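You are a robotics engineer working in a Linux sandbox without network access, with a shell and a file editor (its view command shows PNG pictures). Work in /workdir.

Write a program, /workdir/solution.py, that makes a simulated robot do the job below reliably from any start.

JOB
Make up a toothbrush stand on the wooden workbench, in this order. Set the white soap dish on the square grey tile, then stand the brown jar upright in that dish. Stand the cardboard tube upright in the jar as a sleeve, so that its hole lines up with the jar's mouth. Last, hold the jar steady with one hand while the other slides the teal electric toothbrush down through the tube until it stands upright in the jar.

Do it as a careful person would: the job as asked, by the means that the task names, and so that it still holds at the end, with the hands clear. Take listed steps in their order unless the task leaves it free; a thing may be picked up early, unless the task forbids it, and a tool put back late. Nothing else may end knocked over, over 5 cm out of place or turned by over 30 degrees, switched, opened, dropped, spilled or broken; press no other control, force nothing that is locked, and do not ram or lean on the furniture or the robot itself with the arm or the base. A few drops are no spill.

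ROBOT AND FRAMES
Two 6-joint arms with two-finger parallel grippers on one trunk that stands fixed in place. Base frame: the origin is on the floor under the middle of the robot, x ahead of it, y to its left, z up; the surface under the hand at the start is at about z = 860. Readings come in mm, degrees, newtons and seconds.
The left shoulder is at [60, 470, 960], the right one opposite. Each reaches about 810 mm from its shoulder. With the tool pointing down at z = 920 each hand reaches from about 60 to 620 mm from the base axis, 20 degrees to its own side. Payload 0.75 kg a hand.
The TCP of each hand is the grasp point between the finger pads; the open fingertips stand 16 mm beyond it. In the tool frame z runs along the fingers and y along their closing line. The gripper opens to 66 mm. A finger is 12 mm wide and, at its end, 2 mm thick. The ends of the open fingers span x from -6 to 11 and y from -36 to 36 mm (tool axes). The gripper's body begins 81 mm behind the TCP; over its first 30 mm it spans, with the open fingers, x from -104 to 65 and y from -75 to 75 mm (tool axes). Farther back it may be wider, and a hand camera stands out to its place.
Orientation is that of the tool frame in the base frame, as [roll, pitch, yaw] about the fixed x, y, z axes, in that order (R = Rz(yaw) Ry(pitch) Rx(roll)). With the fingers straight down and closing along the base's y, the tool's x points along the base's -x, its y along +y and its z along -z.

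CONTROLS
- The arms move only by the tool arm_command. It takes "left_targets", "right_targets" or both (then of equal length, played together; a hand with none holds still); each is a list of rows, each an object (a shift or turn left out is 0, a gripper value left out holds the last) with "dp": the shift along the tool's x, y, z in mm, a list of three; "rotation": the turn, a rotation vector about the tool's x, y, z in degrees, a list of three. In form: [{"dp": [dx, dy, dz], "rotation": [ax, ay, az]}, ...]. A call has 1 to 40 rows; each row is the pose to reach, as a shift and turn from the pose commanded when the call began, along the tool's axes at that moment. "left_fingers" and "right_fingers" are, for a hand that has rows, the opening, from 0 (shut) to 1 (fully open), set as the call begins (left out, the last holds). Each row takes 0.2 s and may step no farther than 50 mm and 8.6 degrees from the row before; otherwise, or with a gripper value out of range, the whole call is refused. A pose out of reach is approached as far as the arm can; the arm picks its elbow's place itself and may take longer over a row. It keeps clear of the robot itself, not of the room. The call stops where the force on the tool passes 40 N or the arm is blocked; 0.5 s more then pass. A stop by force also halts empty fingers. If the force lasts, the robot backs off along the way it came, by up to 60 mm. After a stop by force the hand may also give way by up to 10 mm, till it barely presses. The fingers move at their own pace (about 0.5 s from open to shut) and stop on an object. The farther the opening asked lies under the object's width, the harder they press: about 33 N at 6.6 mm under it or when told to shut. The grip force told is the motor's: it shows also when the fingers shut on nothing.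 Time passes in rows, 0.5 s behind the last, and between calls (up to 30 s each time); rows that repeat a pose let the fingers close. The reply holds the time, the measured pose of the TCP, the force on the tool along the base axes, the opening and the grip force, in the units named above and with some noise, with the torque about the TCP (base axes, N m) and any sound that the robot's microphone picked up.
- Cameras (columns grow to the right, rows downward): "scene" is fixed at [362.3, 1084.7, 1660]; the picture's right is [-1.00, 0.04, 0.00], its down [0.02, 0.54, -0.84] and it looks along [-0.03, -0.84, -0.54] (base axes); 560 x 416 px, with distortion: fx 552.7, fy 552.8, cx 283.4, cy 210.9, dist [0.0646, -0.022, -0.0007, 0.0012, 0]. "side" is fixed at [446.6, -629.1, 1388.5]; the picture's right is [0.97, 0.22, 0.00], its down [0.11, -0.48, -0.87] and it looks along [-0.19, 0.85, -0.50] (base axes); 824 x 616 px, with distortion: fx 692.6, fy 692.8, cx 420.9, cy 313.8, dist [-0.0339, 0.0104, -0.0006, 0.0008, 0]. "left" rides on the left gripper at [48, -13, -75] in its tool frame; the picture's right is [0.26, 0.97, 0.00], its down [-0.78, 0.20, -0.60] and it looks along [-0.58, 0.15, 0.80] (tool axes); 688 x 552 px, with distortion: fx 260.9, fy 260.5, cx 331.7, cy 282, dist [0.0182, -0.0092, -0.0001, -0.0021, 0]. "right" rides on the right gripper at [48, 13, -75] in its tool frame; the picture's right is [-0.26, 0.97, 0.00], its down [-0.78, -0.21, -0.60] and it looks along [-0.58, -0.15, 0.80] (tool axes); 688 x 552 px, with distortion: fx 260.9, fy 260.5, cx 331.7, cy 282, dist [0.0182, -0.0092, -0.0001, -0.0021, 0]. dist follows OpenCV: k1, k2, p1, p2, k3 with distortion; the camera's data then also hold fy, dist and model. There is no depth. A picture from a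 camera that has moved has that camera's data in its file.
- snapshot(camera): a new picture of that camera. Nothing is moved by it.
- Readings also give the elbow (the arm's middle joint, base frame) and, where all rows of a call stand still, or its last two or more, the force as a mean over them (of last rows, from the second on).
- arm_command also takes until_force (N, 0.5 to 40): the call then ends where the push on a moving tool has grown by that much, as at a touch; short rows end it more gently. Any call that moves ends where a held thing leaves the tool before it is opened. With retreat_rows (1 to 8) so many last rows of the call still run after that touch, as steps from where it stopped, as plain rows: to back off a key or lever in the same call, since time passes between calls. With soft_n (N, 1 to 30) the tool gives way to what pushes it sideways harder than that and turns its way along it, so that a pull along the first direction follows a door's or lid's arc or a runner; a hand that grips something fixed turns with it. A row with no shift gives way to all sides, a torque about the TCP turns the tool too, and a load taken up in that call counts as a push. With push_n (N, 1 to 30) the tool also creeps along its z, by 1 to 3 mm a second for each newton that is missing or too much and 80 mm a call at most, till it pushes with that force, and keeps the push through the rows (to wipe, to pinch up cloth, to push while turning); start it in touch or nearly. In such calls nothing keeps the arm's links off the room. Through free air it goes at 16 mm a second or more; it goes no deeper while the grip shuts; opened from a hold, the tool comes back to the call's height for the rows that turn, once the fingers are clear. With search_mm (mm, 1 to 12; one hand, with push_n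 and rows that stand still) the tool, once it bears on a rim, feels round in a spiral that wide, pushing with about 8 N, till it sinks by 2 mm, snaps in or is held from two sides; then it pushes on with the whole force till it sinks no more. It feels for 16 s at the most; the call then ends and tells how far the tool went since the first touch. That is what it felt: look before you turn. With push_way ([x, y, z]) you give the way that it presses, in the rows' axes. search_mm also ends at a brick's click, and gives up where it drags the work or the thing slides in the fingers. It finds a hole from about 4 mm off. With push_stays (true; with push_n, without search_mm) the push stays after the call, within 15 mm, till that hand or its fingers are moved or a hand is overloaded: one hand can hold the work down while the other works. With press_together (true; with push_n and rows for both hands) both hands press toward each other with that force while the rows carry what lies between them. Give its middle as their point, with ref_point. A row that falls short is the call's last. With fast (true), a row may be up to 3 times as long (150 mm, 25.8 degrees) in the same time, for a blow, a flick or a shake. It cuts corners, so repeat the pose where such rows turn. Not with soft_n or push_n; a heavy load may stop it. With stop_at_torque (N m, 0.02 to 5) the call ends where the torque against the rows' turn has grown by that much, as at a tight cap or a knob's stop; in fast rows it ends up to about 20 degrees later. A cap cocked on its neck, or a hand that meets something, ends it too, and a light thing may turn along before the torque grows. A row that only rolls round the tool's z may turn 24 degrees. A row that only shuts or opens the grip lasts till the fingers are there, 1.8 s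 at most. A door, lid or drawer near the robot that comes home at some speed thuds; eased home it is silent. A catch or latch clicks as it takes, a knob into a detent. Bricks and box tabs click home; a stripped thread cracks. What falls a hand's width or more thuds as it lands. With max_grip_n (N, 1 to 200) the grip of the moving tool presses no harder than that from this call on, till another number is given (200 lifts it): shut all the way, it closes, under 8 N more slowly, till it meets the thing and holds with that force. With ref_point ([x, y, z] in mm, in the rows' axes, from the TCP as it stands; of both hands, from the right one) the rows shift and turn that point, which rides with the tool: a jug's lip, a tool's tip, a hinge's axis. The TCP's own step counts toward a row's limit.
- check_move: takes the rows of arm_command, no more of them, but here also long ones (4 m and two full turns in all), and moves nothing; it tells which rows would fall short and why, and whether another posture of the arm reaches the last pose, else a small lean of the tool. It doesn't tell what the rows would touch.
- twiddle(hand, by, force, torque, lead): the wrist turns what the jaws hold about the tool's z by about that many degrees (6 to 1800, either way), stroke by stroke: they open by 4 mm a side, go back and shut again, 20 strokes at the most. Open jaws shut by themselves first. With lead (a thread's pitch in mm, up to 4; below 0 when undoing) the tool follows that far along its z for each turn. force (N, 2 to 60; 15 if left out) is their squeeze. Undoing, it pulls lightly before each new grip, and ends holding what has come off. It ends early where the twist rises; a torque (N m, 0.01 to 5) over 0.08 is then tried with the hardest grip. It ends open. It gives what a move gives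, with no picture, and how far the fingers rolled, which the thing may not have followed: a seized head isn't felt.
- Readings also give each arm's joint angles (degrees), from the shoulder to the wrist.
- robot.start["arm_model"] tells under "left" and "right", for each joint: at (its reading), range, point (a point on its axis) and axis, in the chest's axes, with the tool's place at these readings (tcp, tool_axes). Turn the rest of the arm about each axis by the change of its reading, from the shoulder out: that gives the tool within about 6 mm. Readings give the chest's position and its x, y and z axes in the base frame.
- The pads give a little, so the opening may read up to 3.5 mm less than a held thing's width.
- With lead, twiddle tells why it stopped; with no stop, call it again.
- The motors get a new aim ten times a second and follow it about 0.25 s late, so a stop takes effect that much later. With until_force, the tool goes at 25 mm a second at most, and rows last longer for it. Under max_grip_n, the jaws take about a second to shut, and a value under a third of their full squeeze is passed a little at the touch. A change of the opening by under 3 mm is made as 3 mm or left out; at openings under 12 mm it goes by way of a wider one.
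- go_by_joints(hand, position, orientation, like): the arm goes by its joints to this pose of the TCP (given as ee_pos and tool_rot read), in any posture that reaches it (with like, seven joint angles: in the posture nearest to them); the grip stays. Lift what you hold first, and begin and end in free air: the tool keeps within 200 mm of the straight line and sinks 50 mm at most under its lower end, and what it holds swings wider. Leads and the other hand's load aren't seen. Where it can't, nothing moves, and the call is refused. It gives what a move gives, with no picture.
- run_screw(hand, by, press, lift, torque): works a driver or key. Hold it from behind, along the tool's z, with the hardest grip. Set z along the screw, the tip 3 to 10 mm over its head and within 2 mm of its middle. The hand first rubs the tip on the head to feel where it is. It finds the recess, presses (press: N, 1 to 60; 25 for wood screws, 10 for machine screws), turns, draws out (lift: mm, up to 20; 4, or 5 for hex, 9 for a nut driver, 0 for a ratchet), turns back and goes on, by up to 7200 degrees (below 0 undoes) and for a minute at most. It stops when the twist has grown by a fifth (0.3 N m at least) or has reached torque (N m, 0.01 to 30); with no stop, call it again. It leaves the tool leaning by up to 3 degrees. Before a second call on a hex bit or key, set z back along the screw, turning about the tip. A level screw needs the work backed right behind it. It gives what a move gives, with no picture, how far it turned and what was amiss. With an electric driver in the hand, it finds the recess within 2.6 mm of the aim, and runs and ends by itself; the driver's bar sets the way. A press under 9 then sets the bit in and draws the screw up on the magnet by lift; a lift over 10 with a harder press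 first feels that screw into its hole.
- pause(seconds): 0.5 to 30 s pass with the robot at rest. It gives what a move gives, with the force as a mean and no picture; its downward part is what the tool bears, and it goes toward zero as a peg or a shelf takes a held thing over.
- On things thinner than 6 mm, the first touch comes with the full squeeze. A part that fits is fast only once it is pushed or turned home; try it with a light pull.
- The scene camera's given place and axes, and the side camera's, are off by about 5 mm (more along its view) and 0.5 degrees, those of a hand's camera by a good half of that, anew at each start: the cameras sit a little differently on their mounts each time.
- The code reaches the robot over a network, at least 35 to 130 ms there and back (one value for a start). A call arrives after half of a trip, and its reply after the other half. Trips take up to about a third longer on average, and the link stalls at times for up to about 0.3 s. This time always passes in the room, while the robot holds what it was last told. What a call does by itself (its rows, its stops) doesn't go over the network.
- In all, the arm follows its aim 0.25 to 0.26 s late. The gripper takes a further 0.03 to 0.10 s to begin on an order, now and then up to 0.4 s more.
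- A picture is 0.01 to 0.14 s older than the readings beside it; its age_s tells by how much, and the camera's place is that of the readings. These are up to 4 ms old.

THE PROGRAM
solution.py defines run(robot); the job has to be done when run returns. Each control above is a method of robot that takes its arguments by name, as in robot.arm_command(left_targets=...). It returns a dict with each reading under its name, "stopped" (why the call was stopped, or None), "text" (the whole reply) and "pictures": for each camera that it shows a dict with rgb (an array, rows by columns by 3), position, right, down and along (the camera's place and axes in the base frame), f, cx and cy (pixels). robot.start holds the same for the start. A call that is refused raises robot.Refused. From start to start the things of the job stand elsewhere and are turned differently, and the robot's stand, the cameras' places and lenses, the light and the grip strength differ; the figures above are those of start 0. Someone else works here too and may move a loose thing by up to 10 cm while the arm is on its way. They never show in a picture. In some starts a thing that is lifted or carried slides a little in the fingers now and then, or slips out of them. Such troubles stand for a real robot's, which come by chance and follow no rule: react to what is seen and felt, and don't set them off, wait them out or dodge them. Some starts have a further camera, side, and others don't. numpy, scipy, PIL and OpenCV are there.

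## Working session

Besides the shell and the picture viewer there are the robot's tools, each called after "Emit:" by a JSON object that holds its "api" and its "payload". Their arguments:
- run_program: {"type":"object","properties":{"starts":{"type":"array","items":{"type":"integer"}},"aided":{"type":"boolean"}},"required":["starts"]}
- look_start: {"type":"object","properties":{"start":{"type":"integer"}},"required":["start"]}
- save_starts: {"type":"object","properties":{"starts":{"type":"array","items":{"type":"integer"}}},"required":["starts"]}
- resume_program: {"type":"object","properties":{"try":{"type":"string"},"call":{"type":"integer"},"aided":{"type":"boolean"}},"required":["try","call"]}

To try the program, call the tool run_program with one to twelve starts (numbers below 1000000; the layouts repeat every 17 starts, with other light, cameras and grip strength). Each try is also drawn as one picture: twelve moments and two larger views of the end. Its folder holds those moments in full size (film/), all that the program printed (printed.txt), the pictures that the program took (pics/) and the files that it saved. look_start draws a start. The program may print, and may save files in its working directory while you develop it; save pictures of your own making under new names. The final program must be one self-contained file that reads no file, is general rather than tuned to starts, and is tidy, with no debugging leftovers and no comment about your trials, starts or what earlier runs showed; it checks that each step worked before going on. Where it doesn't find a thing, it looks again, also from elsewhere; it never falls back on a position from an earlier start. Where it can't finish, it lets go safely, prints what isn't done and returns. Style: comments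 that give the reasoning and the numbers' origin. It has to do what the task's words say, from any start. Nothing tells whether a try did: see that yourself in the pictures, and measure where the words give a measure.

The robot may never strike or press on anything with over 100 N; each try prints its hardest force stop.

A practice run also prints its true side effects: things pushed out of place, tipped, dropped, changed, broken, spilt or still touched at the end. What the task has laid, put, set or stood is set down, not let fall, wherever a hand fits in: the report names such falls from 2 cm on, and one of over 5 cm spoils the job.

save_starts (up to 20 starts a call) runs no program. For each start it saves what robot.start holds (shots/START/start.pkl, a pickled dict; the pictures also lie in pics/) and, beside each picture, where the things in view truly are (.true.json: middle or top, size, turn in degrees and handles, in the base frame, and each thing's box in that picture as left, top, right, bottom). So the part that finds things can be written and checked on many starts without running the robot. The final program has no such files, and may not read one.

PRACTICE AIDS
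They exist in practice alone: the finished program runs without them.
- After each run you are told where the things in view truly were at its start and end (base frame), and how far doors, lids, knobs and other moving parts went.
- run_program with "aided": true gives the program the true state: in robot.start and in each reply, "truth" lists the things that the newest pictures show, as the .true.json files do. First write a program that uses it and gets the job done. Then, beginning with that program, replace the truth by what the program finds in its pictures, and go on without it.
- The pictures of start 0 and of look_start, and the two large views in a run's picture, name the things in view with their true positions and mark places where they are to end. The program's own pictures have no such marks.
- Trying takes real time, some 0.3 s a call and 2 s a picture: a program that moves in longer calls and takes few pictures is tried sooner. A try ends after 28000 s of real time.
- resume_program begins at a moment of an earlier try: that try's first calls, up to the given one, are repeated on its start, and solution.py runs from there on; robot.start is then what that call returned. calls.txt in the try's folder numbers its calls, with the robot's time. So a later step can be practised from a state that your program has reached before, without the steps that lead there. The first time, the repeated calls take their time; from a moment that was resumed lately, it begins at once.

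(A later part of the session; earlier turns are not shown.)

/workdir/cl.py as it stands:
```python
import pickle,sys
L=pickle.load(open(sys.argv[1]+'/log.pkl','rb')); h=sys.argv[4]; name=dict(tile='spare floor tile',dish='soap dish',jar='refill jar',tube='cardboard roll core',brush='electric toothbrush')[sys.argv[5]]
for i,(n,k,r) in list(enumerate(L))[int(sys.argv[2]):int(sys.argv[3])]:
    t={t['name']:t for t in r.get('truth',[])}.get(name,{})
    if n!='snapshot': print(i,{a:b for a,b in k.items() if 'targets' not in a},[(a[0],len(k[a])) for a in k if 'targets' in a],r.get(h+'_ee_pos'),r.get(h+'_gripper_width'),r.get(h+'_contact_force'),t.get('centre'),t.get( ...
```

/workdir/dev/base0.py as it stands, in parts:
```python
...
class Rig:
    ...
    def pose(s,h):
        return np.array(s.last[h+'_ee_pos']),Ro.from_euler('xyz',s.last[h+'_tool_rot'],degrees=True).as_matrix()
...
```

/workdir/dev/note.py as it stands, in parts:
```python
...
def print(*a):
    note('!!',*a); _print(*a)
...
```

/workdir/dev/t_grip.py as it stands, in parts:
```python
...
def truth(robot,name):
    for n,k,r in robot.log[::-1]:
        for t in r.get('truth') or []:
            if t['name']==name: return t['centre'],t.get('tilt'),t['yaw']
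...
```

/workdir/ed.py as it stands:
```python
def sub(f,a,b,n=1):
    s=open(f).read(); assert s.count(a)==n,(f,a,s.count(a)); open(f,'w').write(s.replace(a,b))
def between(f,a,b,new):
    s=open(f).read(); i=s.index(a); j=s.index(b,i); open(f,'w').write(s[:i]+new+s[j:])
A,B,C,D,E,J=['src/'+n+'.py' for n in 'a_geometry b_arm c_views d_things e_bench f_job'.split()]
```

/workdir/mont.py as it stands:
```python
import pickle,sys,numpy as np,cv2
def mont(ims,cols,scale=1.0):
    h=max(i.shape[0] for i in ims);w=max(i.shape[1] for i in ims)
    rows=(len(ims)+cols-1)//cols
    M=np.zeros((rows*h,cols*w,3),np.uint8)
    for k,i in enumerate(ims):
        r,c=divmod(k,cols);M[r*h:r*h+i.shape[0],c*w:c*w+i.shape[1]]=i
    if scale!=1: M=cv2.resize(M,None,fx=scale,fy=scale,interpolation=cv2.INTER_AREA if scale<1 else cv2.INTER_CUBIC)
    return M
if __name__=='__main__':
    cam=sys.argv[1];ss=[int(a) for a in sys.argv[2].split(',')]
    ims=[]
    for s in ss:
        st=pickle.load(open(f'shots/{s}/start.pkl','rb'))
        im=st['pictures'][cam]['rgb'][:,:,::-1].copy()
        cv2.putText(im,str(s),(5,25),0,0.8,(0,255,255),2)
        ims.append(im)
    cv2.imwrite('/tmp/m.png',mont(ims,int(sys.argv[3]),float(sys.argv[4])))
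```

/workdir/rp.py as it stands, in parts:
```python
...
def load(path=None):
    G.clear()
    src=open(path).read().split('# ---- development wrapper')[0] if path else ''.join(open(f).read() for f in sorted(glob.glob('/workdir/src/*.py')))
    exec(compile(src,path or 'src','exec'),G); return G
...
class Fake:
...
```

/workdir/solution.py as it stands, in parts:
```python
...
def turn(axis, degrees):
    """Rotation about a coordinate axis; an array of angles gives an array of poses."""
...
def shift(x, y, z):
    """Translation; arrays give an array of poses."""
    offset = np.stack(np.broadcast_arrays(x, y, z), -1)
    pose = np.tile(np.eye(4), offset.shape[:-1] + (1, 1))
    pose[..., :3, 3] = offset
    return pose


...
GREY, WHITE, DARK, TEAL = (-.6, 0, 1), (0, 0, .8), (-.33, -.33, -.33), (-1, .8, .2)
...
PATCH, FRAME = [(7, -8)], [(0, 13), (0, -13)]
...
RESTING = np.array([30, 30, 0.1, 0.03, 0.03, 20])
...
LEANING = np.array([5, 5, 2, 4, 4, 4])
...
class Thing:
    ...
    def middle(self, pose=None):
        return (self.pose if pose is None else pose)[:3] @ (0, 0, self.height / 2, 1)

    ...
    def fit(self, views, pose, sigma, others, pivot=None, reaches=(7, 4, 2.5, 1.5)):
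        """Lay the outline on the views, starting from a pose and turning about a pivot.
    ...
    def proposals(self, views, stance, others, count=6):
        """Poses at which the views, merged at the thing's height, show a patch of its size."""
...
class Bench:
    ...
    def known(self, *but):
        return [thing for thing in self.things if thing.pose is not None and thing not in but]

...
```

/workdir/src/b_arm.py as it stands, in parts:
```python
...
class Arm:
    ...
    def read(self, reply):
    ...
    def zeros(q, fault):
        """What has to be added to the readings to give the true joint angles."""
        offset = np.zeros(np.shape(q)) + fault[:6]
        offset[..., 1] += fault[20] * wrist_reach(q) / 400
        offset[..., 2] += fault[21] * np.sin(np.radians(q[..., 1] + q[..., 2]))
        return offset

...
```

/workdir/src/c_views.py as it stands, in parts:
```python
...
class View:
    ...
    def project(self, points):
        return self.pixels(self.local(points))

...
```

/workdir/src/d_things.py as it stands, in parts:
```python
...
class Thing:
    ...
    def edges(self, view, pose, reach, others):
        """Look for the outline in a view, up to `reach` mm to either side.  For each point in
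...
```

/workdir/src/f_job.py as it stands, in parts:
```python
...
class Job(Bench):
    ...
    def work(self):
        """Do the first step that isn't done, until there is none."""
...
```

Emit:
{"api": "run_program", "payload": {"starts": [61,62,63,64,65,66], "aided": true}}

```text
start 61: the program ran to its end; ended at 530 s after 337 calls; force stops 0; side effects: none; picture: runs/017_start61/film.png
truly, at the start (base frame, mm): soap dish middle [326.0, -220.0, 871.0], turned 153.0 degrees; spare floor tile middle [436.0, 53.0, 864.0], turned -83.0 degrees; refill jar middle [351.0, -92.0, 897.0], turned 156.0 degrees; cardboard roll core middle [375.0, 220.0, 880.0], turned 90.0 degrees; electric toothbrush middle [392.0, 339.0, 971.0], turned -90.0 degrees; soap blank middle [537.0, -125.0, 869.0], turned -126.0 degrees; soap blank middle [562.0, -235.0, 869.0], turned -103.0 degrees; soap blank middle [547.0, -320.0, 869.0], turned -62.0 degrees; soap end middle [571.0, 100.0, 865.0], turned -114.0 degrees; soap end middle [580.0, 40.0, 865.0], turned -64.0 degrees; travel soap case lid middle [525.0, -430.0, 891.0], turned to -0.0 degrees (shut 0.0, open 100.0); soap end middle [582.0, -20.0, 865.0], turned -69.0 degrees; travel soap case middle [527.0, -430.0, 874.0], turned -90.0 degrees; scaled tap aerator middle [580.0, 250.0, 867.0], turned -90.0 degrees
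truly, at the end (base frame, mm): soap dish middle [434.0, 54.0, 879.0], turned 110.0 degrees; spare floor tile middle [436.0, 53.0, 864.0], turned -83.0 degrees; refill jar middle [433.0, 56.0, 909.0], turned 178.0 degrees; cardboard roll core middle [435.0, 55.0, 921.0], turned -110.0 degrees; electric toothbrush middle [434.0, 54.0, 987.0], turned -143.0 degrees; jaw of peg one middle [294.0, -585.0, 865.0], turned to -0.0 degrees (shut 0.0, open 16.0); spring clothes peg middle [301.0, -591.0, 865.0], turned -103.0 degrees; jaw of peg four middle [334.0, -586.0, 865.0], turned to -0.0 degrees (shut 0.0, open 16.0); spring clothes peg middle [341.0, -591.0, 865.0], turned -99.0 degrees; travel soap case lid middle [525.0, -430.0, 891.0], turned to -0.0 degrees (shut 0.0, open 100.0); jaw of peg two middle [294.0, -686.0, 865.0], turned to -0.0 degrees (shut 0.0, open 16.0); spring clothes peg middle [301.0, -691.0, 865.0], turned -98.0 degrees; jaw of peg five middle [334.0, -686.0, 865.0], turned to -0.0 degrees (shut 0.0, open 16.0); travel soap case middle [527.0, -430.0, 874.0], turned -90.0 degrees; spring clothes peg middle [341.0, -691.0, 865.0], turned -98.0 degrees; candle cup middle [297.0, 730.0, 886.0], turned -90.0 degrees
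truly, parts that move: travel soap case lid turns from 0 (shut) to 100 (open) degrees: -0 at the start, -0 to -0 on the way, -0 at the end; jaw of peg one turns from 0 (shut) to 16 (open) degrees: -0 at the start, -0 to -0 on the way, -0 at the end; jaw of peg four turns from 0 (shut) to 16 (open) degrees: -0 at the start, -0 to -0 on the way, -0 at the end; jaw of peg two turns from 0 (shut) to 16 (open) degrees: -0 at the start, -0 to -0 on the way, -0 at the end; jaw of peg five turns from 0 (shut) to 16 (open) degrees: -0 at the start, -0 to -0 on the way, -0 at the end; ultrasonic bath timer turns from 0 (shut) to 240 (open) degrees: 0 at the start, 0 to 0 on the way, 0 at the end; soap press lever turns from 0 (shut) to 62 (open) degrees: -0 at the start, -0 to -0 on the way, -0 at the end; soap press die slides from 0 (shut) to 28 (open) mm: 0 at the start, 0 to 0 on the way, 0 at the end
Setback: the jar is not where it was
Setback: injected drop of the tube
The toothbrush stand is made up.

start 62: the program ran to its end; ended at 544 s after 341 calls; force stops 0; side effects: none; picture: runs/017_start62/film.png
truly, at the start (base frame, mm): soap dish middle [413.0, -25.0, 871.0], turned 105.0 degrees; spare floor tile middle [421.0, 150.0, 864.0], turned 88.0 degrees; refill jar middle [443.0, -159.0, 897.0], turned -47.0 degrees; cardboard roll core middle [375.0, 270.0, 880.0], turned 90.0 degrees; electric toothbrush middle [490.0, 348.0, 971.0], turned -17.0 degrees; soap blank middle [537.0, -75.0, 869.0], turned -126.0 degrees; soap blank middle [562.0, -185.0, 869.0], turned -103.0 degrees; soap end middle [571.0, 150.0, 865.0], turned -114.0 degrees; soap blank middle [547.0, -270.0, 869.0], turned -62.0 degrees; soap end middle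 [582.0, 30.0, 865.0], turned -69.0 degrees; soap end middle [580.0, 90.0, 865.0], turned -64.0 degrees; travel soap case lid middle [525.0, -380.0, 891.0], turned to -0.0 degrees (shut 0.0, open 100.0); scaled tap aerator middle [580.0, 300.0, 867.0], turned -90.0 degrees
truly, at the end (base frame, mm): soap dish middle [423.0, 150.0, 879.0], turned 111.0 degrees; spare floor tile middle [421.0, 150.0, 864.0], turned 88.0 degrees; refill jar middle [422.0, 150.0, 909.0], turned -60.0 degrees; cardboard roll core middle [422.0, 148.0, 921.0], turned -86.0 degrees; electric toothbrush middle [421.0, 147.0, 987.0], turned -41.0 degrees; jaw of peg one middle [294.0, -535.0, 865.0], turned to -0.0 degrees (shut 0.0, open 16.0); spring clothes peg middle [301.0, -541.0, 865.0], turned -103.0 degrees; jaw of peg four middle [334.0, -536.0, 865.0], turned to -0.0 degrees (shut 0.0, open 16.0); spring clothes peg middle [341.0, -541.0, 865.0], turned -99.0 degrees; jaw of peg two middle [294.0, -636.0, 865.0], turned to -0.0 degrees (shut 0.0, open 16.0); spring clothes peg middle [301.0, -641.0, 865.0], turned -98.0 degrees; jaw of peg five middle [334.0, -636.0, 865.0], turned to -0.0 degrees (shut 0.0, open 16.0); spring clothes peg middle [341.0, -641.0, 865.0], turned -98.0 degrees; travel soap case lid middle [525.0, -380.0, 891.0], turned to -0.0 degrees (shut 0.0, open 100.0); travel soap case middle [527.0, -380.0, 874.0], turned -90.0 degrees; scaled shower rose middle [557.0, 480.0, 871.0], turned -90.0 degrees
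truly, parts that move: travel soap case lid turns from 0 (shut) to 100 (open) degrees: -0 at the start, -0 to -0 on the way, -0 at the end; jaw of peg one turns from 0 (shut) to 16 (open) degrees: -0 at the start, -0 to -0 on the way, -0 at the end; jaw of peg four turns from 0 (shut) to 16 (open) degrees: -0 at the start, -0 to -0 on the way, -0 at the end; jaw of peg two turns from 0 (shut) to 16 (open) degrees: -0 at the start, -0 to -0 on the way, -0 at the end; jaw of peg five turns from 0 (shut) to 16 (open) degrees: -0 at the start, -0 to -0 on the way, -0 at the end; soap press lever turns from 0 (shut) to 62 (open) degrees: -0 at the start, -0 to -0 on the way, -0 at the end; soap press die slides from 0 (shut) to 28 (open) mm: 0 at the start, 0 to 0 on the way, 0 at the end; soap press tray slides from 0 (shut) to 85 (open) mm: 0 at the start, 0 to 0 on the way, 0 at the end
Setback: the brush is not where it was
Setback: injected drop of the brush
Setback: the left arm stopped in row 6 (left hand): the held thing left the tool; the commanded pose is now the 
The toothbrush stand is made up.

start 63: the program ran to its end; ended at 443 s after 289 calls; force stops 4, the hardest at 40 N; side effects: toothbrush is still touched; picture: runs/017_start63/film.png
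truly, at the start (base frame, mm): soap dish middle [357.0, -177.0, 871.0], turned -22.0 degrees; spare floor tile middle [486.0, 56.0, 864.0], turned 81.0 degrees; refill jar middle [499.0, -230.0, 897.0], turned -38.0 degrees; cardboard roll core middle [425.0, 220.0, 880.0], turned 90.0 degrees; electric toothbrush middle [466.0, 359.0, 971.0], turned 108.0 degrees; soap blank middle [587.0, -125.0, 869.0], turned -126.0 degrees; soap end middle [621.0, 100.0, 865.0], turned -114.0 degrees; soap end middle [630.0, 40.0, 865.0], turned -64.0 degrees
truly, at the end (base frame, mm): soap dish middle [489.0, 35.0, 879.0], turned -2.0 degrees; spare floor tile middle [486.0, 55.0, 864.0], turned 80.0 degrees; refill jar middle [504.0, 35.0, 909.0], turned -12.0 degrees; cardboard roll core middle [502.0, 35.0, 921.0], turned -106.0 degrees; electric toothbrush middle [438.0, 330.0, 969.0], turned 107.0 degrees; scaled shower rose middle [607.0, 430.0, 871.0], turned -90.0 degrees; tap aerator middle [629.0, 330.0, 867.0], turned -90.0 degrees; tap aerator middle [639.0, 290.0, 867.0], turned -90.0 degrees; scaled tap aerator middle [630.0, 250.0, 867.0], turned -90.0 degrees; ultrasonic bath timer middle [757.0, 290.0, 932.0], turned to 0.0 degrees (shut 0.0, open 240.0); label cassette middle [607.0, 590.0, 871.0], turned -82.0 degrees; soap end middle [621.0, 100.0, 865.0], turned -114.0 degrees; soap blank middle [587.0, -125.0, 869.0], turned -126.0 degrees; soap blank middle [612.0, -235.0, 869.0], turned -103.0 degrees; soap end middle [632.0, -20.0, 865.0], turned -69.0 degrees; ultrasonic bath middle [822.0, 350.0, 923.0], turned -90.0 degrees
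truly, parts that move: jaw of peg one turns from 0 (shut) to 16 (open) degrees: -0 at the start, -0 to -0 on the way, -0 at the end; jaw of peg four turns from 0 (shut) to 16 (open) degrees: -0 at the start, -0 to -0 on the way, -0 at the end; jaw of peg two turns from 0 (shut) to 16 (open) degrees: -0 at the start, -0 to -0 on the way, -0 at the end; jaw of peg five turns from 0 (shut) to 16 (open) degrees: -0 at the start, -0 to -0 on the way, -0 at the end; travel soap case lid turns from 0 (shut) to 100 (open) degrees: -0 at the start, -0 to -0 on the way, -0 at the end; ultrasonic bath timer turns from 0 (shut) to 240 (open) degrees: 0 at the start, 0 to 0 on the way, 0 at the end; soap press lever turns from 0 (shut) to 62 (open) degrees: -0 at the start, -0 to -0 on the way, -0 at the end; soap press die slides from 0 (shut) to 28 (open) mm: 0 at the start, 0 to 0 on the way, 0 at the end
Setback: the dish has been moved
Setback: injected drop of the brush
Setback: the brush can't be made out in the fingers
Setback: the left arm stopped in row 11 (left hand): the force on the tool passed its limit at 40 N (the reading
Setback: the brush can't be made out in the fingers
Setback: the brush can't be made out in the fingers
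Setback: the left arm stopped in row 11 (left hand): the force on the tool passed its limit at 40 N (the reading
Setback: the brush can't be made out in the fingers
Setback: the brush can't be made out in the fingers
Setback: the left arm stopped in row 13 (left hand): the force on the tool passed its limit at 40 N (the reading
The hands could not be cleared: the left arm stopped in row 12 (left hand): the force on the tool passed its limit at 40 N (the reading
Not in place: brush

start 64: the program ran to its end; ended at 374 s after 235 calls; force stops 0; side effects: soap end was pushed out of place; picture: runs/017_start64/film.png
truly, at the start (base frame, mm): soap dish middle [292.0, -163.0, 871.0], turned 93.0 degrees; spare floor tile middle [383.0, 27.0, 864.0], turned -48.0 degrees; refill jar middle [440.0, -126.0, 897.0], turned 89.0 degrees; cardboard roll core middle [375.0, 170.0, 880.0], turned 90.0 degrees; electric toothbrush middle [399.0, 288.0, 971.0], turned -7.0 degrees; soap blank middle [537.0, -175.0, 869.0], turned -126.0 degrees; soap end middle [571.0, 50.0, 865.0], turned -114.0 degrees; soap end middle [582.0, -70.0, 865.0], turned -69.0 degrees; scaled tap aerator middle [580.0, 200.0, 867.0], turned -90.0 degrees; soap end middle [580.0, -10.0, 865.0], turned -64.0 degrees; soap blank middle [562.0, -285.0, 869.0], turned -103.0 degrees; tap aerator middle [589.0, 240.0, 867.0], turned -90.0 degrees; tap aerator middle [579.0, 280.0, 867.0], turned -90.0 degrees
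truly, at the end (base frame, mm): soap dish middle [384.0, 26.0, 879.0], turned 110.0 degrees; spare floor tile middle [383.0, 27.0, 864.0], turned -48.0 degrees; refill jar middle [385.0, 24.0, 909.0], turned 113.0 degrees; cardboard roll core middle [383.0, 27.0, 921.0], turned -95.0 degrees; electric toothbrush middle [550.0, 93.0, 871.0], turned 13.0 degrees; jaw of peg one middle [294.0, -635.0, 865.0], turned to -0.0 degrees (shut 0.0, open 16.0); spring clothes peg middle [301.0, -641.0, 865.0], turned -103.0 degrees; jaw of peg four middle [334.0, -636.0, 865.0], turned to -0.0 degrees (shut 0.0, open 16.0); spring clothes peg middle [341.0, -641.0, 865.0], turned -99.0 degrees; candle cup middle [297.0, 680.0, 886.0], turned -90.0 degrees; travel soap case lid middle [525.0, -480.0, 891.0], turned to -0.0 degrees (shut 0.0, open 100.0); travel soap case middle [527.0, -480.0, 874.0], turned -90.0 degrees; soap blank middle [547.0, -370.0, 869.0], turned -62.0 degrees; measuring jug middle [417.0, 740.0, 932.0], turned -90.0 degrees; scaled shower rose middle [557.0, 380.0, 871.0], turned -90.0 degrees; jaw of peg two middle [294.0, -736.0, 865.0], turned to -0.0 degrees (shut 0.0, open 16.0)
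truly, parts that move: jaw of peg one turns from 0 (shut) to 16 (open) degrees: -0 at the start, -0 to -0 on the way, -0 at the end; jaw of peg four turns from 0 (shut) to 16 (open) degrees: -0 at the start, -0 to -0 on the way, -0 at the end; travel soap case lid turns from 0 (shut) to 100 (open) degrees: -0 at the start, -0 to -0 on the way, -0 at the end; jaw of peg two turns from 0 (shut) to 16 (open) degrees: -0 at the start, -0 to -0 on the way, -0 at the end; ultrasonic bath timer turns from 0 (shut) to 240 (open) degrees: 0 at the start, 0 to 0 on the way, 0 at the end; soap press lever turns from 0 (shut) to 62 (open) degrees: -0 at the start, -0 to -0 on the way, -0 at the end; soap press die slides from 0 (shut) to 28 (open) mm: 0 at the start, 0 to 0 on the way, 0 at the end; soap press tray slides from 0 (shut) to 85 (open) mm: 0 at the start, 0 to 0 on the way, 0 at the end
Setback: the dish has been moved
Setback: injected drop of the brush
Setback: the left arm can't reach
Setback: no grip on the brush is within reach
Setback: no grip on the brush is within reach
Setback: no grip on the brush is within reach
Setback: no grip on the brush is within reach
Setback: no grip on the brush is within reach
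Setback: no grip on the brush is within reach
Setback: no grip on the brush is within reach
Not in place: brush

start 65: the program ran to its end; ended at 544 s after 342 calls; force stops 0; side effects: none; picture: runs/017_start65/film.png
truly, at the start (base frame, mm): soap dish middle [372.0, -252.0, 871.0], turned -49.0 degrees; spare floor tile middle [418.0, 79.0, 864.0], turned -121.0 degrees; refill jar middle [450.0, -87.0, 897.0], turned -88.0 degrees; cardboard roll core middle [375.0, 220.0, 880.0], turned 90.0 degrees; electric toothbrush middle [382.0, 311.0, 971.0], turned -107.0 degrees; soap blank middle [537.0, -125.0, 869.0], turned -126.0 degrees; soap blank middle [562.0, -235.0, 869.0], turned -103.0 degrees; soap blank middle [547.0, -320.0, 869.0], turned -62.0 degrees; soap end middle [571.0, 100.0, 865.0], turned -114.0 degrees; travel soap case lid middle [526.0, -430.0, 891.0], turned to -0.0 degrees (shut 0.0, open 100.0); soap end middle [582.0, -20.0, 865.0], turned -69.0 degrees; soap end middle [580.0, 40.0, 865.0], turned -64.0 degrees; travel soap case middle [527.0, -430.0, 874.0], turned -90.0 degrees; scaled tap aerator middle [580.0, 250.0, 867.0], turned -90.0 degrees; tap aerator middle [589.0, 290.0, 867.0], turned -90.0 degrees
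truly, at the end (base frame, mm): soap dish middle [417.0, 78.0, 879.0], turned 0.0 degrees; spare floor tile middle [418.0, 79.0, 864.0], turned -121.0 degrees; refill jar middle [414.0, 78.0, 909.0], turned -68.0 degrees; cardboard roll core middle [414.0, 81.0, 921.0], turned -21.0 degrees; electric toothbrush middle [416.0, 82.0, 987.0], turned -61.0 degrees; jaw of peg one middle [295.0, -585.0, 865.0], turned to -0.0 degrees (shut 0.0, open 16.0); spring clothes peg middle [301.0, -591.0, 865.0], turned -103.0 degrees; jaw of peg four middle [334.0, -586.0, 865.0], turned to -0.0 degrees (shut 0.0, open 16.0); spring clothes peg middle [341.0, -591.0, 865.0], turned -99.0 degrees; travel soap case lid middle [526.0, -430.0, 891.0], turned to -0.0 degrees (shut 0.0, open 100.0); jaw of peg two middle [294.0, -686.0, 865.0], turned to -0.0 degrees (shut 0.0, open 16.0); spring clothes peg middle [301.0, -691.0, 865.0], turned -98.0 degrees; jaw of peg five middle [334.0, -686.0, 865.0], turned to -0.0 degrees (shut 0.0, open 16.0); spring clothes peg middle [341.0, -691.0, 865.0], turned -98.0 degrees; travel soap case middle [527.0, -430.0, 874.0], turned -90.0 degrees; candle cup middle [297.0, 730.0, 886.0], turned -90.0 degrees
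truly, parts that move: travel soap case lid turns from 0 (shut) to 100 (open) degrees: -0 at the start, -0 to -0 on the way, -0 at the end; jaw of peg one turns from 0 (shut) to 16 (open) degrees: -0 at the start, -0 to -0 on the way, -0 at the end; jaw of peg four turns from 0 (shut) to 16 (open) degrees: -0 at the start, -0 to -0 on the way, -0 at the end; jaw of peg two turns from 0 (shut) to 16 (open) degrees: -0 at the start, -0 to -0 on the way, -0 at the end; jaw of peg five turns from 0 (shut) to 16 (open) degrees: -0 at the start, -0 to -0 on the way, -0 at the end; ultrasonic bath timer turns from 0 (shut) to 240 (open) degrees: 0 at the start, 0 to 0 on the way, 0 at the end; soap press lever turns from 0 (shut) to 62 (open) degrees: -0 at the start, -0 to -0 on the way, -0 at the end; soap press die slides from 0 (shut) to 28 (open) mm: 0 at the start, 0 to 0 on the way, 0 at the end
Setback: the dish has been moved
Setback: injected drop of the brush
Setback: the right arm stopped in row 8 (right hand): the held thing left the tool; the commanded pose is now the
The toothbrush stand is made up.

start 66: the program ran to its end; ended at 192 s after 109 calls; force stops 0; side effects: refill jar tipped; picture: runs/017_start66/film.png
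truly, at the start (base frame, mm): soap dish middle [311.0, -137.0, 871.0], turned -36.0 degrees; spare floor tile middle [395.0, 117.0, 864.0], turned 108.0 degrees; refill jar middle [436.0, -171.0, 897.0], turned -158.0 degrees; cardboard roll core middle [375.0, 270.0, 880.0], turned 90.0 degrees; electric toothbrush middle [373.0, 328.0, 971.0], turned 64.0 degrees; soap blank middle [537.0, -75.0, 869.0], turned -126.0 degrees; soap blank middle [562.0, -185.0, 869.0], turned -103.0 degrees; soap end middle [571.0, 150.0, 865.0], turned -114.0 degrees; soap end middle [580.0, 90.0, 865.0], turned -64.0 degrees; soap blank middle [547.0, -270.0, 869.0], turned -62.0 degrees; soap end middle [582.0, 30.0, 865.0], turned -69.0 degrees; travel soap case lid middle [525.0, -380.0, 891.0], turned to -0.0 degrees (shut 0.0, open 100.0); scaled tap aerator middle [580.0, 300.0, 867.0], turned -90.0 degrees
truly, at the end (base frame, mm): soap dish middle [395.0, 116.0, 879.0], turned 10.0 degrees; spare floor tile middle [395.0, 117.0, 864.0], turned 108.0 degrees; refill jar middle [342.0, -91.0, 891.0], turned 130.0 degrees; cardboard roll core middle [375.0, 270.0, 880.0], turned 90.0 degrees; electric toothbrush middle [373.0, 328.0, 971.0], turned 64.0 degrees; jaw of peg one middle [294.0, -535.0, 865.0], turned to -0.0 degrees (shut 0.0, open 16.0); spring clothes peg middle [301.0, -541.0, 865.0], turned -103.0 degrees; jaw of peg four middle [334.0, -536.0, 865.0], turned to -0.0 degrees (shut 0.0, open 16.0); spring clothes peg middle [341.0, -541.0, 865.0], turned -99.0 degrees; jaw of peg two middle [294.0, -636.0, 865.0], turned to -0.0 degrees (shut 0.0, open 16.0); spring clothes peg middle [301.0, -641.0, 865.0], turned -98.0 degrees; jaw of peg five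 middle [334.0, -636.0, 865.0], turned to -0.0 degrees (shut 0.0, open 16.0); spring clothes peg middle [341.0, -641.0, 865.0], turned -98.0 degrees; travel soap case lid middle [525.0, -380.0, 891.0], turned to -0.0 degrees (shut 0.0, open 100.0); travel soap case middle [527.0, -380.0, 874.0], turned -90.0 degrees; scaled shower rose middle [557.0, 480.0, 871.0], turned -90.0 degrees
truly, parts that move: travel soap case lid turns from 0 (shut) to 100 (open) degrees: -0 at the start, -0 to -0 on the way, -0 at the end; jaw of peg one turns from 0 (shut) to 16 (open) degrees: -0 at the start, -0 to -0 on the way, -0 at the end; jaw of peg four turns from 0 (shut) to 16 (open) degrees: -0 at the start, -0 to -0 on the way, -0 at the end; jaw of peg two turns from 0 (shut) to 16 (open) degrees: -0 at the start, -0 to -0 on the way, -0 at the end; jaw of peg five turns from 0 (shut) to 16 (open) degrees: -0 at the start, -0 to -0 on the way, -0 at the end; soap press lever turns from 0 (shut) to 62 (open) degrees: -0 at the start, -0 to -0 on the way, -0 at the end; soap press die slides from 0 (shut) to 28 (open) mm: 0 at the start, 0 to 0 on the way, 0 at the end; soap press tray slides from 0 (shut) to 85 (open) mm: 0 at the start, 0 to 0 on the way, 0 at the end
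Setback: injected drop of the jar
Setback: no grip on the jar is within reach
Setback: no grip on the jar is within reach
Setback: no grip on the jar is within reach
Setback: no grip on the jar is within reach
Setback: no grip on the jar is within reach
Setback: no grip on the jar is within reach
Setback: no grip on the jar is within reach
Setback: no grip on the jar is within reach
Setback: no grip on the jar is within reach
Not in place: jar, tube, brush
```

```bash
cd /workdir && python an.py runs/017* | cut -c1-175 | awk '!(/no grip/ && seen[$0 ~ /brush/]++)'
```

```text
== runs/017_start61 338 fmax 30
   54 load dish 3.1 0.89 [-1.6 -5.9 -0.2 -1. 0.2 -0.1] [ 324.3 -222.1 890.5] ('T', [324, -224, 891, 1])
   88 MOVED jar [351. -92. 897.]->[303. -45. 899.] tilt 3 since 87
   93 review jar 0.21 0.24 225 [-1.3 1.5]
   93 search jar [39.7 37.6 35. ] 0.4 [135.8 465.7 892.8] 90 ('T', [303, -45, 899, 3])
   93 !! Setback: the jar is not where it was
   99 search jar [47.5 46.2 39.5] 0.47 [ 714.4 -205.4 892.8] 89 ('T', [303, -45, 897, 0])
   106 search jar [82.1 51.5 43.7] 0.82 [303.3 -43.5 897.5] 0 ('T', [303, -45, 897, 0])
   179 INJECT tube 0.08 [380.3 216.9 939.6]
   181 !! Setback: injected drop of the tube
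   189 search tube [85.3 85.3 53.7] 0.85 [379.3 217.5 880.6] 90 ('T', [380, 216, 880, 90])
   220 review brush 0.47 0.4 216 [0.7 0.1]
== runs/017_start62 342 fmax 35
   97 review brush 0.03 0.03 85 [-0.1 0. ]
   97 search brush [47.9 36.5 36. ] 0.48 [ 734.1 -119. 874. ] 90 ('T', [490, 348, 971, 0])
   97 !! Setback: the brush is not where it was
   106 search brush [84.6 34.4 28.2] 0.85 [490.2 345.7 971. ] 0 ('T', [490, 348, 971, 0])
   122 review brush 0.03 0.03 85 [-0.2 0. ]
   122 search brush [52.4 46.5 38.3] 0.66 [567.2 -46.1 874. ] 91 ('T', [490, 348, 971, 0])
   138 review brush 0.09 0.1 265 [-1. 0.5]
   138 search brush [87.9 45. 28.8] 0.88 [490.2 346. 971. ] 0 ('T', [490, 348, 971, 0])
   238 INJECT brush 0.36 [ 409.2 214.7 1097.8]
   240 MOVED brush [394. 233. 997.]->[399. 217. 979.] tilt 1 since 239
   240 !! Setback: injected drop of the brush
   241 MOVED brush [399. 217. 979.]->[416. 355. 871.] tilt 92 since 240
   243 !! Setback: the left arm stopped in row 6 (left hand): the held thing left the tool; the commanded pose is now the
   251 search brush [75.6 37.4 30.4] 0.89 [416.4 352.1 871.3] 91 ('T', [416, 355, 871, 92])
   283 load brush 23.2 0.7 [ 7.9 -1.6 0.4 -0.6 -4.5 0. ] [ 422.8 146.8 1087.9] ('T', [423, 149, 1089, 5])
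== runs/017_start63 290 fmax 33
   36 MOVED dish [ 357. -177.  871.]->[ 359. -237.  871.] tilt 0 since 35
   37 MOVED dish [ 359. -237.  871.]->[ 360. -248.  871.] tilt 0 since 36
   42 review dish 0.1 0.09 203 [-0.3 0.4]
   42 search dish [85.7 34.4 32.3] 0.86 [ 355.1 -245.6 870.6] 0 ('T', [360, -248, 871, 0])
   42 !! Setback: the dish has been moved
   217 INJECT brush 0.18 [ 456.5 362. 1003.8]
   219 !! Setback: injected drop of the brush
   220 MOVED jar [485.  55. 909.]->[485.  47. 914.] tilt 10 since 219
   220 MOVED tube [485.  55. 921.]->[486.  43. 927.] tilt 165 since 219
   221 MOVED dish [486.  54. 879.]->[487.  39. 879.] tilt 0 since 220
   221 MOVED jar [485.  47. 914.]->[487.  39. 909.] tilt 0 since 220
   221 MOVED tube [486.  43. 927.]->[487.  36. 922.] tilt 177 since 220
   230 load brush 1.9 0.18 [ -2.2 -5. -31.9 -0.4 0.8 0.5] [ 478.8 54.9 1062.7] ('T', [446, 67, 1056, 19])
   230 !! Setback: the brush can't be made out in the fingers
   231 MOVED tube [488.  34. 921.]->[487.  37. 921.] tilt 180 since 230
   234 !! Setback: the left arm stopped in row 11 (left hand): the force on the tool passed its limit at 40 N (the reading
   235 MOVED tube [487.  37. 921.]->[488.  34. 922.] tilt 177 since 234
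   245 load brush 1.6 0.15 [ -2.8 -8.7 -46.1 -2.2 1.6 0.3] [ 478.9 55.8 1047.8] ('T', [445, 66, 1055, 19])
   245 !! Setback: the brush can't be made out in the fingers
   255 load brush 1.6 0.19 [ -2.1 -7.7 -47. -2. 1.3 0.2] [ 479. 55.2 1047. ] ('T', [445, 66, 1055, 19])
   255 !! Setback: the brush can't be made out in the fingers
   256 MOVED tube [491.  32. 921.]->[491.  35. 921.] tilt 180 since 255
   259 !! Setback: the left arm stopped in row 11 (left hand): the force on the tool passed its limit at 40 N (the reading
   260 MOVED jar [492.  35. 909.]->[494.  27. 915.] tilt 12 since 259
   260 MOVED tube [491.  35. 921.]->[494.  24. 926.] tilt 168 since 259
   262 MOVED jar [495.  25. 916.]->[501.  27. 915.] tilt 13 since 261
   262 MOVED tube [495.  22. 927.]->[501.  25. 926.] tilt 167 since 261
   265 MOVED tube [501.  27. 926.]->[502.  29. 924.] tilt 173 since 264
   270 load brush 1.6 0.15 [ -0.9 -10.1 -47.9 -2.6 0.7 0.3] [ 477.9 53.8 1038.1] ('T', [444, 66, 1047, 18])
   270 !! Setback: the brush can't be made out in the fingers
   272 MOVED jar [502.  32. 912.]->[505.  29. 914.] tilt 9 since 271
   272 MOVED tube [501.  31. 923.]->[504.  27. 925.] tilt 171 since 271
   273 MOVED jar [505.  29. 914.]->[505.  31. 912.] tilt 6 since 272
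   273 MOVED tube [504.  27. 925.]->[504.  30. 924.] tilt 174 since 272
   281 load brush 1.6 0.15 [ -3.2 -9.9 -45.5 -3.1 1.7 0.2] [ 477.4 54. 1042.1] ('T', [444, 65, 1048, 19])
   281 !! Setback: the brush can't be made out in the fingers
   283 MOVED jar [507.  33. 911.]->[504.  35. 909.] tilt 0 since 282
   283 MOVED tube [506.  32. 923.]->[502.  35. 921.] tilt 180 since 282
   286 !! Setback: the left arm stopped in row 13 (left hand): the force on the tool passed its limit at 40 N (the reading
   290 !! The hands could not be cleared: the left arm stopped in row 12 (left hand): the force on the tool passed its limit at 40 N (the reading
   290 !! Not in place: brush
== runs/017_start64 236 fmax 27
   42 MOVED dish [ 292. -163.  871.]->[ 337. -196.  871.] tilt 0 since 41
   48 review dish 0.09 0.11 48 [0. 3.9]
   48 search dish [87.7 39.3 35.8] 0.88 [ 338.4 -195.2 870.5] 0 ('T', [337, -196, 871, 0])
   48 !! Setback: the dish has been moved
   227 INJECT brush 0.44 [ 401.6 51.4 1093.6]
   229 !! Setback: injected drop of the brush
   230 !! Setback: the left arm can't reach
   236 search brush [77.1 42.6 39. ] 0.92 [551.2 91.9 871.5] 91 ('T', [550, 93, 871, 92])
   236 !! Setback: no grip on the brush is within reach
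   236 !! Not in place: brush
== runs/017_start65 343 fmax 28
   36 MOVED dish [ 372. -252.  871.]->[ 365. -232.  871.] tilt 0 since 35
   37 MOVED dish [ 365. -232.  871.]->[ 343. -169.  871.] tilt 0 since 36
   42 review dish 0.05 0.06 247 [1.8 0.8]
   42 search dish [95.3 34.5 32.7] 0.95 [ 344.2 -168.6 870.5] 0 ('T', [343, -169, 871, 0])
   42 !! Setback: the dish has been moved
   71 load dish 3.1 0.92 [ 0.7 1.7 -6.6 -0.9 -0.1 -0.4] [419.6 81.4 881.7] ('T', [418, 81, 882, 1])
   213 MOVED tube [416.  79. 921.]->[417.  82. 921.] tilt 180 since 212
   213 INJECT brush 0.86 [ 409.9 88. 1103.4]
   215 !! Setback: injected drop of the brush
   223 search brush [39.6 37. 26.2] 0.52 [435.6 39.5 885.4] 85 ('T', [472, -75, 875, 95])
   230 search brush [47.5 36.2 29.5] 0.88 [472.9 -75. 874.9] 95 ('T', [472, -75, 875, 95])
   251 !! Setback: the right arm stopped in row 8 (right hand): the held thing left the tool; the commanded pose is now the
   259 search brush [42.5 34.3 29.5] 0.87 [473.3 -75.2 874.7] 95 ('T', [472, -75, 875, 95])
== runs/017_start66 110 fmax 25
   100 INJECT jar 0.5 [342.1 16.5 975.3]
   101 MOVED jar [339. -87. 892.]->[342. -91. 891.] tilt 88 since 100
   102 !! Setback: injected drop of the jar
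   110 search jar [76.8 76.7 50.9] 0.77 [ 713.1 -140.2 892.8] 89 ('T', [342, -91, 891, 88])
   110 !! Setback: no grip on the jar is within reach
   110 !! Not in place: jar, tube, brush
```

```bash
cd /workdir && cat > dbg.py <<'E'
import rp,sys,builtins,numpy as np,cv2,pickle,os
from mont import mont
builtins._T=lambda t:''
def rgb(v): return np.uint8((np.exp(v.image/10000)-12).clip(0,255))
def dots(im,uv,col,r=1.2):
    for u in uv.reshape(-1,2):
        if np.abs(u).max()<3000: cv2.circle(im,tuple(np.int32(u*16)),int(r*12),col,-1,cv2.LINE_AA,4)
def overlay(v,th,pose,others,out=420,zoom=1.35):
    e=th.edges(v,pose,4,others)
    if len(e)<6: return np.zeros((out,out,3),np.uint8)
    uv=v.project(e[:,:3]); c=(uv.max(0)+uv.min(0))/2; size=max((uv.max(0)-uv.min(0)).max()*zoom,40); s=out/size
    im=rgb(v)[:,:,::-1].copy(); im[v.robot>0,0]=120
    M=np.array([[s,0,out/2-c[0]*s],[0,s,out/2-c[1]*s]]); im=cv2.warpAffine(im,M,(out,out),flags=cv2.INTER_CUBIC)
    f=lambda u:u*s+M[:,2]
    dots(im,f(uv),(0,255,0)); dots(im,f(v.project(e[:,:3]+e[:,3:6]*e[:,6:7])[e[:,7]>.05]),(0,0,255))
    return im
def upto(d,at,noside=False,path=None):
    """replay with the run's own source; returns job, globals and the views of every look"""
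    g=rp.load(path); L=pickle.load(open(d+'/log.pkl','rb')); R=rp.Fake(L,at); g['note']=lambda *a,**k:None; g['print']=lambda *a:None
    job=g['Job'](R); looks=[]
    if noside: job.fixed=['scene']
    look=job.look
    def lk(*c):
        v=look(*c); looks.append((R.i,v,{t.name:(None if t.pose is None else t.pose.copy()) for t in job.things})); return v
    job.look=lk
    try: job.work()
    except rp.Stop as e: print(e)
    return job,g,looks,R
E
ls runs/017_start62 | head; cat > t33.py <<'E'
from dbg import *
job,g,looks,R=upto('runs/017_start62',123)
ims=[]
for i,V,P in looks:
    if i in(96,121):
        ims+=[overlay(v,job.brush,P['brush'],[],zoom=3) for v in V]
cv2.imwrite('/tmp/o.png',mont(ims,3,1.0))
E
python t33.py
```

```text
calls.txt
film
film.png
log.pkl
notes.txt
pics
printed.txt
solution.py
end
```

View /tmp/o.png

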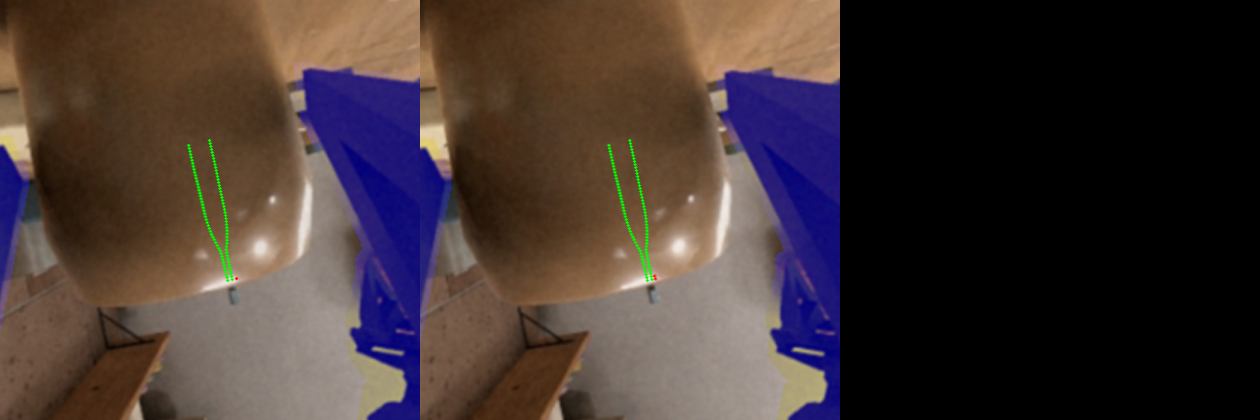

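```bash
cd /workdir && cat > t34.py <<'E'
from dbg import *
job,g,looks,R=upto('runs/017_start66',111,path='runs/017_start66/solution.py')
i,V,P=looks[-1]; print(i,len(V)); globals().update(g)
t=R.truth['jar']; print(t)
ims=[]
best=max((job.jar.fit(V,shift(342,-91,892)@turn(Z,a)@shift(-37,0,0)@turn(Y,90),LEANING,job.known(job.jar),reaches=(10,6,3.5,2)) for a in range(0,360,20)),key=lambda f:f[0])
print(best)
ims=[overlay(v,job.jar,best[1],[],zoom=2.5,out=320) for v in V]
for p in job.jar.proposals(V,job.jar.stances[1],job.known(job.jar)): print(job.jar.middle(p),job.jar.fit(V,p,RESTING,job.known(job.jar),reaches=(10,6,3.5,2))[0])
cv2.imwrite('/tmp/o.png',mont(ims,4,1.0))
E
python t34.py; python cl.py runs/017_start65 236 256 right brush;  grep -E "^#2[345]" runs/017_start65/notes.txt | cut -c1-150
```

```text
diverged at 106: arm_command {'right_targets': [{'dp': [128.93538684035684, -340.22930263 vs snapshot {'camera': 'left'}
98 4
236 {'max_grip_n': 200, 'right_fingers': 0.9090909090909091} [('r', 5)] [482.5, -104.9, 943.2] 59.9 [-0.7, -0.4, 4.7] [472.0, -75.0, 875.0] 95
241 {} [('r', 7)] [472.7, -83.6, 904.7] 59.9 [-11.0, -9.4, 1.5] [472.0, -75.0, 875.0] 95
242 {} [('r', 4)] [474.0, -83.6, 903.3] 59.9 [-11.9, -8.7, 0.1] [472.0, -75.0, 875.0] 95
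243 {} [('r', 4)] [475.7, -84.7, 906.2] 59.9 [-3.3, 0.2, -7.5] [472.0, -75.0, 875.0] 95
244 {} [('r', 4)] [474.7, -82.7, 908.8] 59.9 [5.5, 1.5, -5.2] [472.0, -75.0, 875.0] 95
245 {} [('r', 4)] [476.2, -82.4, 906.2] 59.9 [-19.5, -11.1, 0.2] [472.0, -75.0, 875.0] 95
247 {} [('r', 12)] [470.6, -69.5, 885.2] 59.9 [-2.7, -3.0, 4.8] [472.0, -75.0, 875.0] 95
248 {'max_grip_n': 25, 'right_fingers': 0.0} [('r', 5)] [470.0, -68.6, 885.2] 23.0 [-1.2, -2.6, 3.9] [471.0, -75.0, 875.0] 95
249 {} [('r', 8)] [470.5, -68.1, 908.9] 0.0 [-7.5, -4.2, -2.2] [472.0, -75.0, 875.0] 95
250 {'hand': 'right', 'position': [470.5, -68.1, 908.9], 'orientation': [179.99999999999997, 33.900000000000006, -74.19999999999999], 'like': [33.76001767285197, 40.402292335002734, 0.0, 64.09867116741209, 34.90152643024282, 68.01673676500528, -83.3038309518105]} [] [470.3, -68.2, 906.9] 0.0 [0.1, -0.9, 5.2] [472.0, -75.0, 875.0] 95
251 {'max_grip_n': 25, 'right_fingers': 0.0} [('r', 5)] [470.3, -68.2, 906.9] 0.0 [-1.2, -0.7, 4.7] [472.0, -75.0, 875.0] 95
252 {} [('r', 11)] [476.3, -83.8, 961.5] 0.0 [-2.5, 0.0, -9.1] [472.0, -75.0, 875.0] 95
253 {} [('l', 17)] [476.3, -83.8, 961.6] 0.0 [-1.7, 0.8, -8.3] [472.0, -75.0, 875.0] 95
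254 {} [('r', 20)] [257.6, -435.3, 1175.2] 0.0 [8.3, 0.3, 10.1] [472.0, -75.0, 875.0] 95
#230 search brush [47.5 36.2 29.5] 0.88 [472.9 -75.  874.9] 95 ('T', [472, -75, 875, 95])
#230 plan brush 0.6 right 61 [[34, 42, 66, 36, 66, -85], [67, 33, 77, -69, 33, -93]]
#230 plan brush 0.6 right 61 [[34, 42, 66, 36, 66, -85], [67, 33, 77, -69, 33, -93]]
#230 watch 2.2 [ 14.9  -0.2  93.7  41.8  78.3 -78. ]
#235 review brush 0.79 0.8 300 [-0.1  0.3]
#241 review brush 0.81 0.81 333 [-0.   0.4]
#247 review brush 0.74 0.73 126 [-0.3  0.4]
#248 at brush [ 0.4 -0.9  0.8] [472.8 -74.9 874.9] ('T', [472, -75, 875, 95])
#251 !! Setback: the right arm stopped in row 8 (right hand): the held thing left the tool; the commanded pose is now the
#259 search brush [42.5 34.3 29.5] 0.87 [473.3 -75.2 874.7] 95 ('T', [472, -75, 875, 95])
#259 plan brush 0.6 right 61 [[34, 42, 66, 36, 65, -84], [67, 34, 76, -68, 34, -94]]
#259 plan brush 0.6 right 61 [[34, 42, 66, 36, 65, -84], [67, 34, 76, -68, 34, -94]]
#259 watch 2.0 [ 26.    6.6  72.4  24.6  90.3 -59.2]
```

View /tmp/o.png

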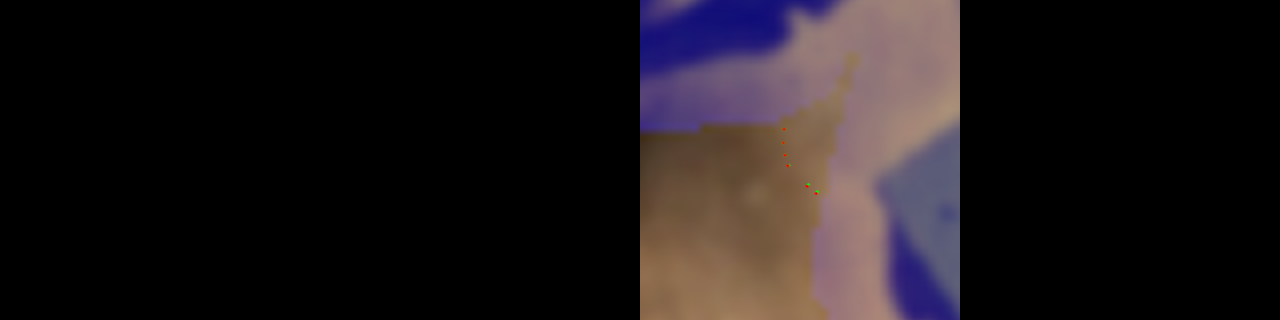

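```bash
cd /workdir && python - <<'E'
from ed import *
sub('dbg.py',"    job=g['Job'](R); looks=[]\n","""    if path:
        tail=open(path).read().split("open('notes.txt', 'w').write('\\\\n'.join(_NOTES)+'\\\\n')")[1]; g['_G']=[R]; exec(tail,g)
    job=g['Job'](R); looks=[]
""")
E
python t34.py
```

```text
109 4
```

View /tmp/o.png

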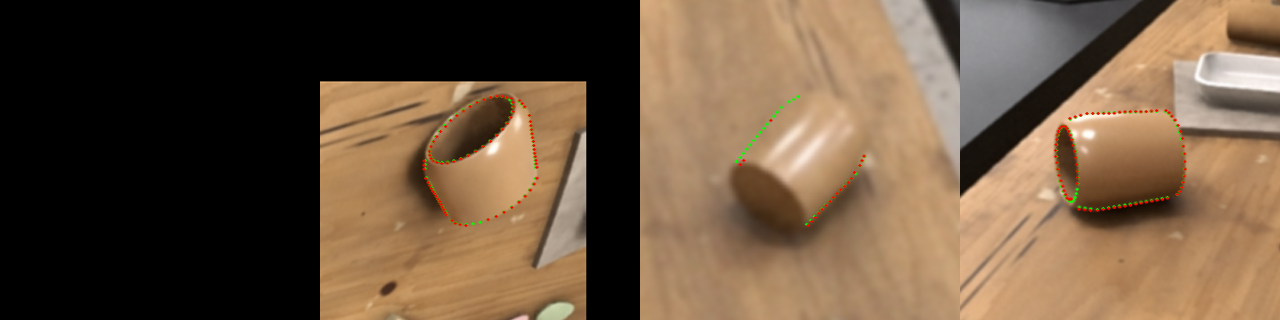

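```bash
cd /workdir && cat > t34.py <<'E'
from dbg import *
job,g,looks,R=upto('runs/017_start66',111,path='runs/017_start66/solution.py')
i,V,P=looks[-1]; del g['print']; globals().update(g)
best=max((job.jar.fit(V,shift(342,-91,892)@turn(Z,a)@shift(-37,0,0)@turn(Y,90),LEANING,job.known(job.jar),reaches=(10,6,3.5,2)) for a in range(0,360,20)),key=lambda f:f[0])
print(best)
for W in (V,V[:3]):
  for st in [(True,28,(38,32),DARK,[(0,-13)]),(True,16,(38,32),DARK,FRAME),(True,24,(38,32),DARK,FRAME),(True,8,(38,32),DARK,FRAME),(True,16,(38,32),DARK,[(0,13)])]:
    ps=list(job.jar.proposals(W,st,job.known(job.jar)))
    print(st[1],[(job.jar.middle(p)[:2].round().tolist(),round(float(max(job.jar.fit(W,q,RESTING,job.known(job.jar),reaches=(10,6,3.5,2))[0] for q in (p,p2))),2)) for p,p2 in zip(ps[::2],ps[1::2])])
E
python t34.py
```

```text
(np.float64(0.8541263941434254), array([[ -0. ,   0.7,  -0.8, 373.3],
       [ -0. ,  -0.8,  -0.7, -66.3],
       [ -1. ,  -0. ,   0. , 889.8],
       [  0. ,   0. ,   0. ,   1. ]]))
28 [([235.0, 255.0], 0.22), ([229.0, 291.0], 0.35), ([712.0, -111.0], 0.77), ([223.0, 318.0], 0.35), ([226.0, 345.0], 0.25), ([718.0, -156.0], 0.77)]
16 [([199.0, 246.0], 0.37), ([718.0, 639.0], 0.49), ([169.0, -438.0], 0.28), ([166.0, 294.0], 0.31), ([559.0, -183.0], 0.28), ([562.0, 483.0], 0.39)]
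24 [([169.0, -447.0], 0.46), ([178.0, 288.0], 0.31), ([552.0, 483.0], 0.48), ([349.0, -84.0], 0.38), ([145.0, 282.0], 0.26), ([223.0, -216.0], 0.25)]
8 [([166.0, -429.0], 0.26), ([166.0, 332.0], 0.35), ([130.0, 405.0], 0.37), ([570.0, 486.0], 0.35), ([600.0, 93.0], 0.35), ([535.0, -78.0], 0.35)]
16 [([550.0, -270.0], 0.35), ([541.0, -72.0], 0.31), ([169.0, 339.0], 0.33), ([565.0, -183.0], 0.39), ([163.0, 312.0], 0.38), ([181.0, 438.0], 0.35)]
28 [([223.0, 273.0], 0.31), ([220.0, 303.0], 0.28), ([220.0, 246.0], 0.37), ([220.0, 348.0], 0.27), ([712.0, -111.0], 0.77), ([130.0, -354.0], 0.34)]
16 [([166.0, -414.0], 0.38), ([562.0, 483.0], 0.39), ([172.0, -327.0], 0.3), ([559.0, -186.0], 0.44), ([592.0, -111.0], 0.35), ([544.0, -273.0], 0.58)]
24 [([349.0, -81.0], 0.38), ([552.0, 483.0], 0.36), ([175.0, -315.0], 0.31), ([571.0, 102.0], 0.31), ([592.0, -105.0], 0.3), ([409.0, 198.0], 0.29)]
8 [([166.0, -429.0], 0.33), ([570.0, 486.0], 0.32), ([541.0, -81.0], 0.4), ([600.0, 93.0], 0.28), ([172.0, -336.0], 0.34), ([346.0, -96.0], 0.49)]
16 [([550.0, -270.0], 0.39), ([541.0, -72.0], 0.3), ([565.0, -180.0], 0.46), ([562.0, 483.0], 0.39), ([715.0, 423.0], 0.39), ([169.0, -414.0], 0.33)]
```

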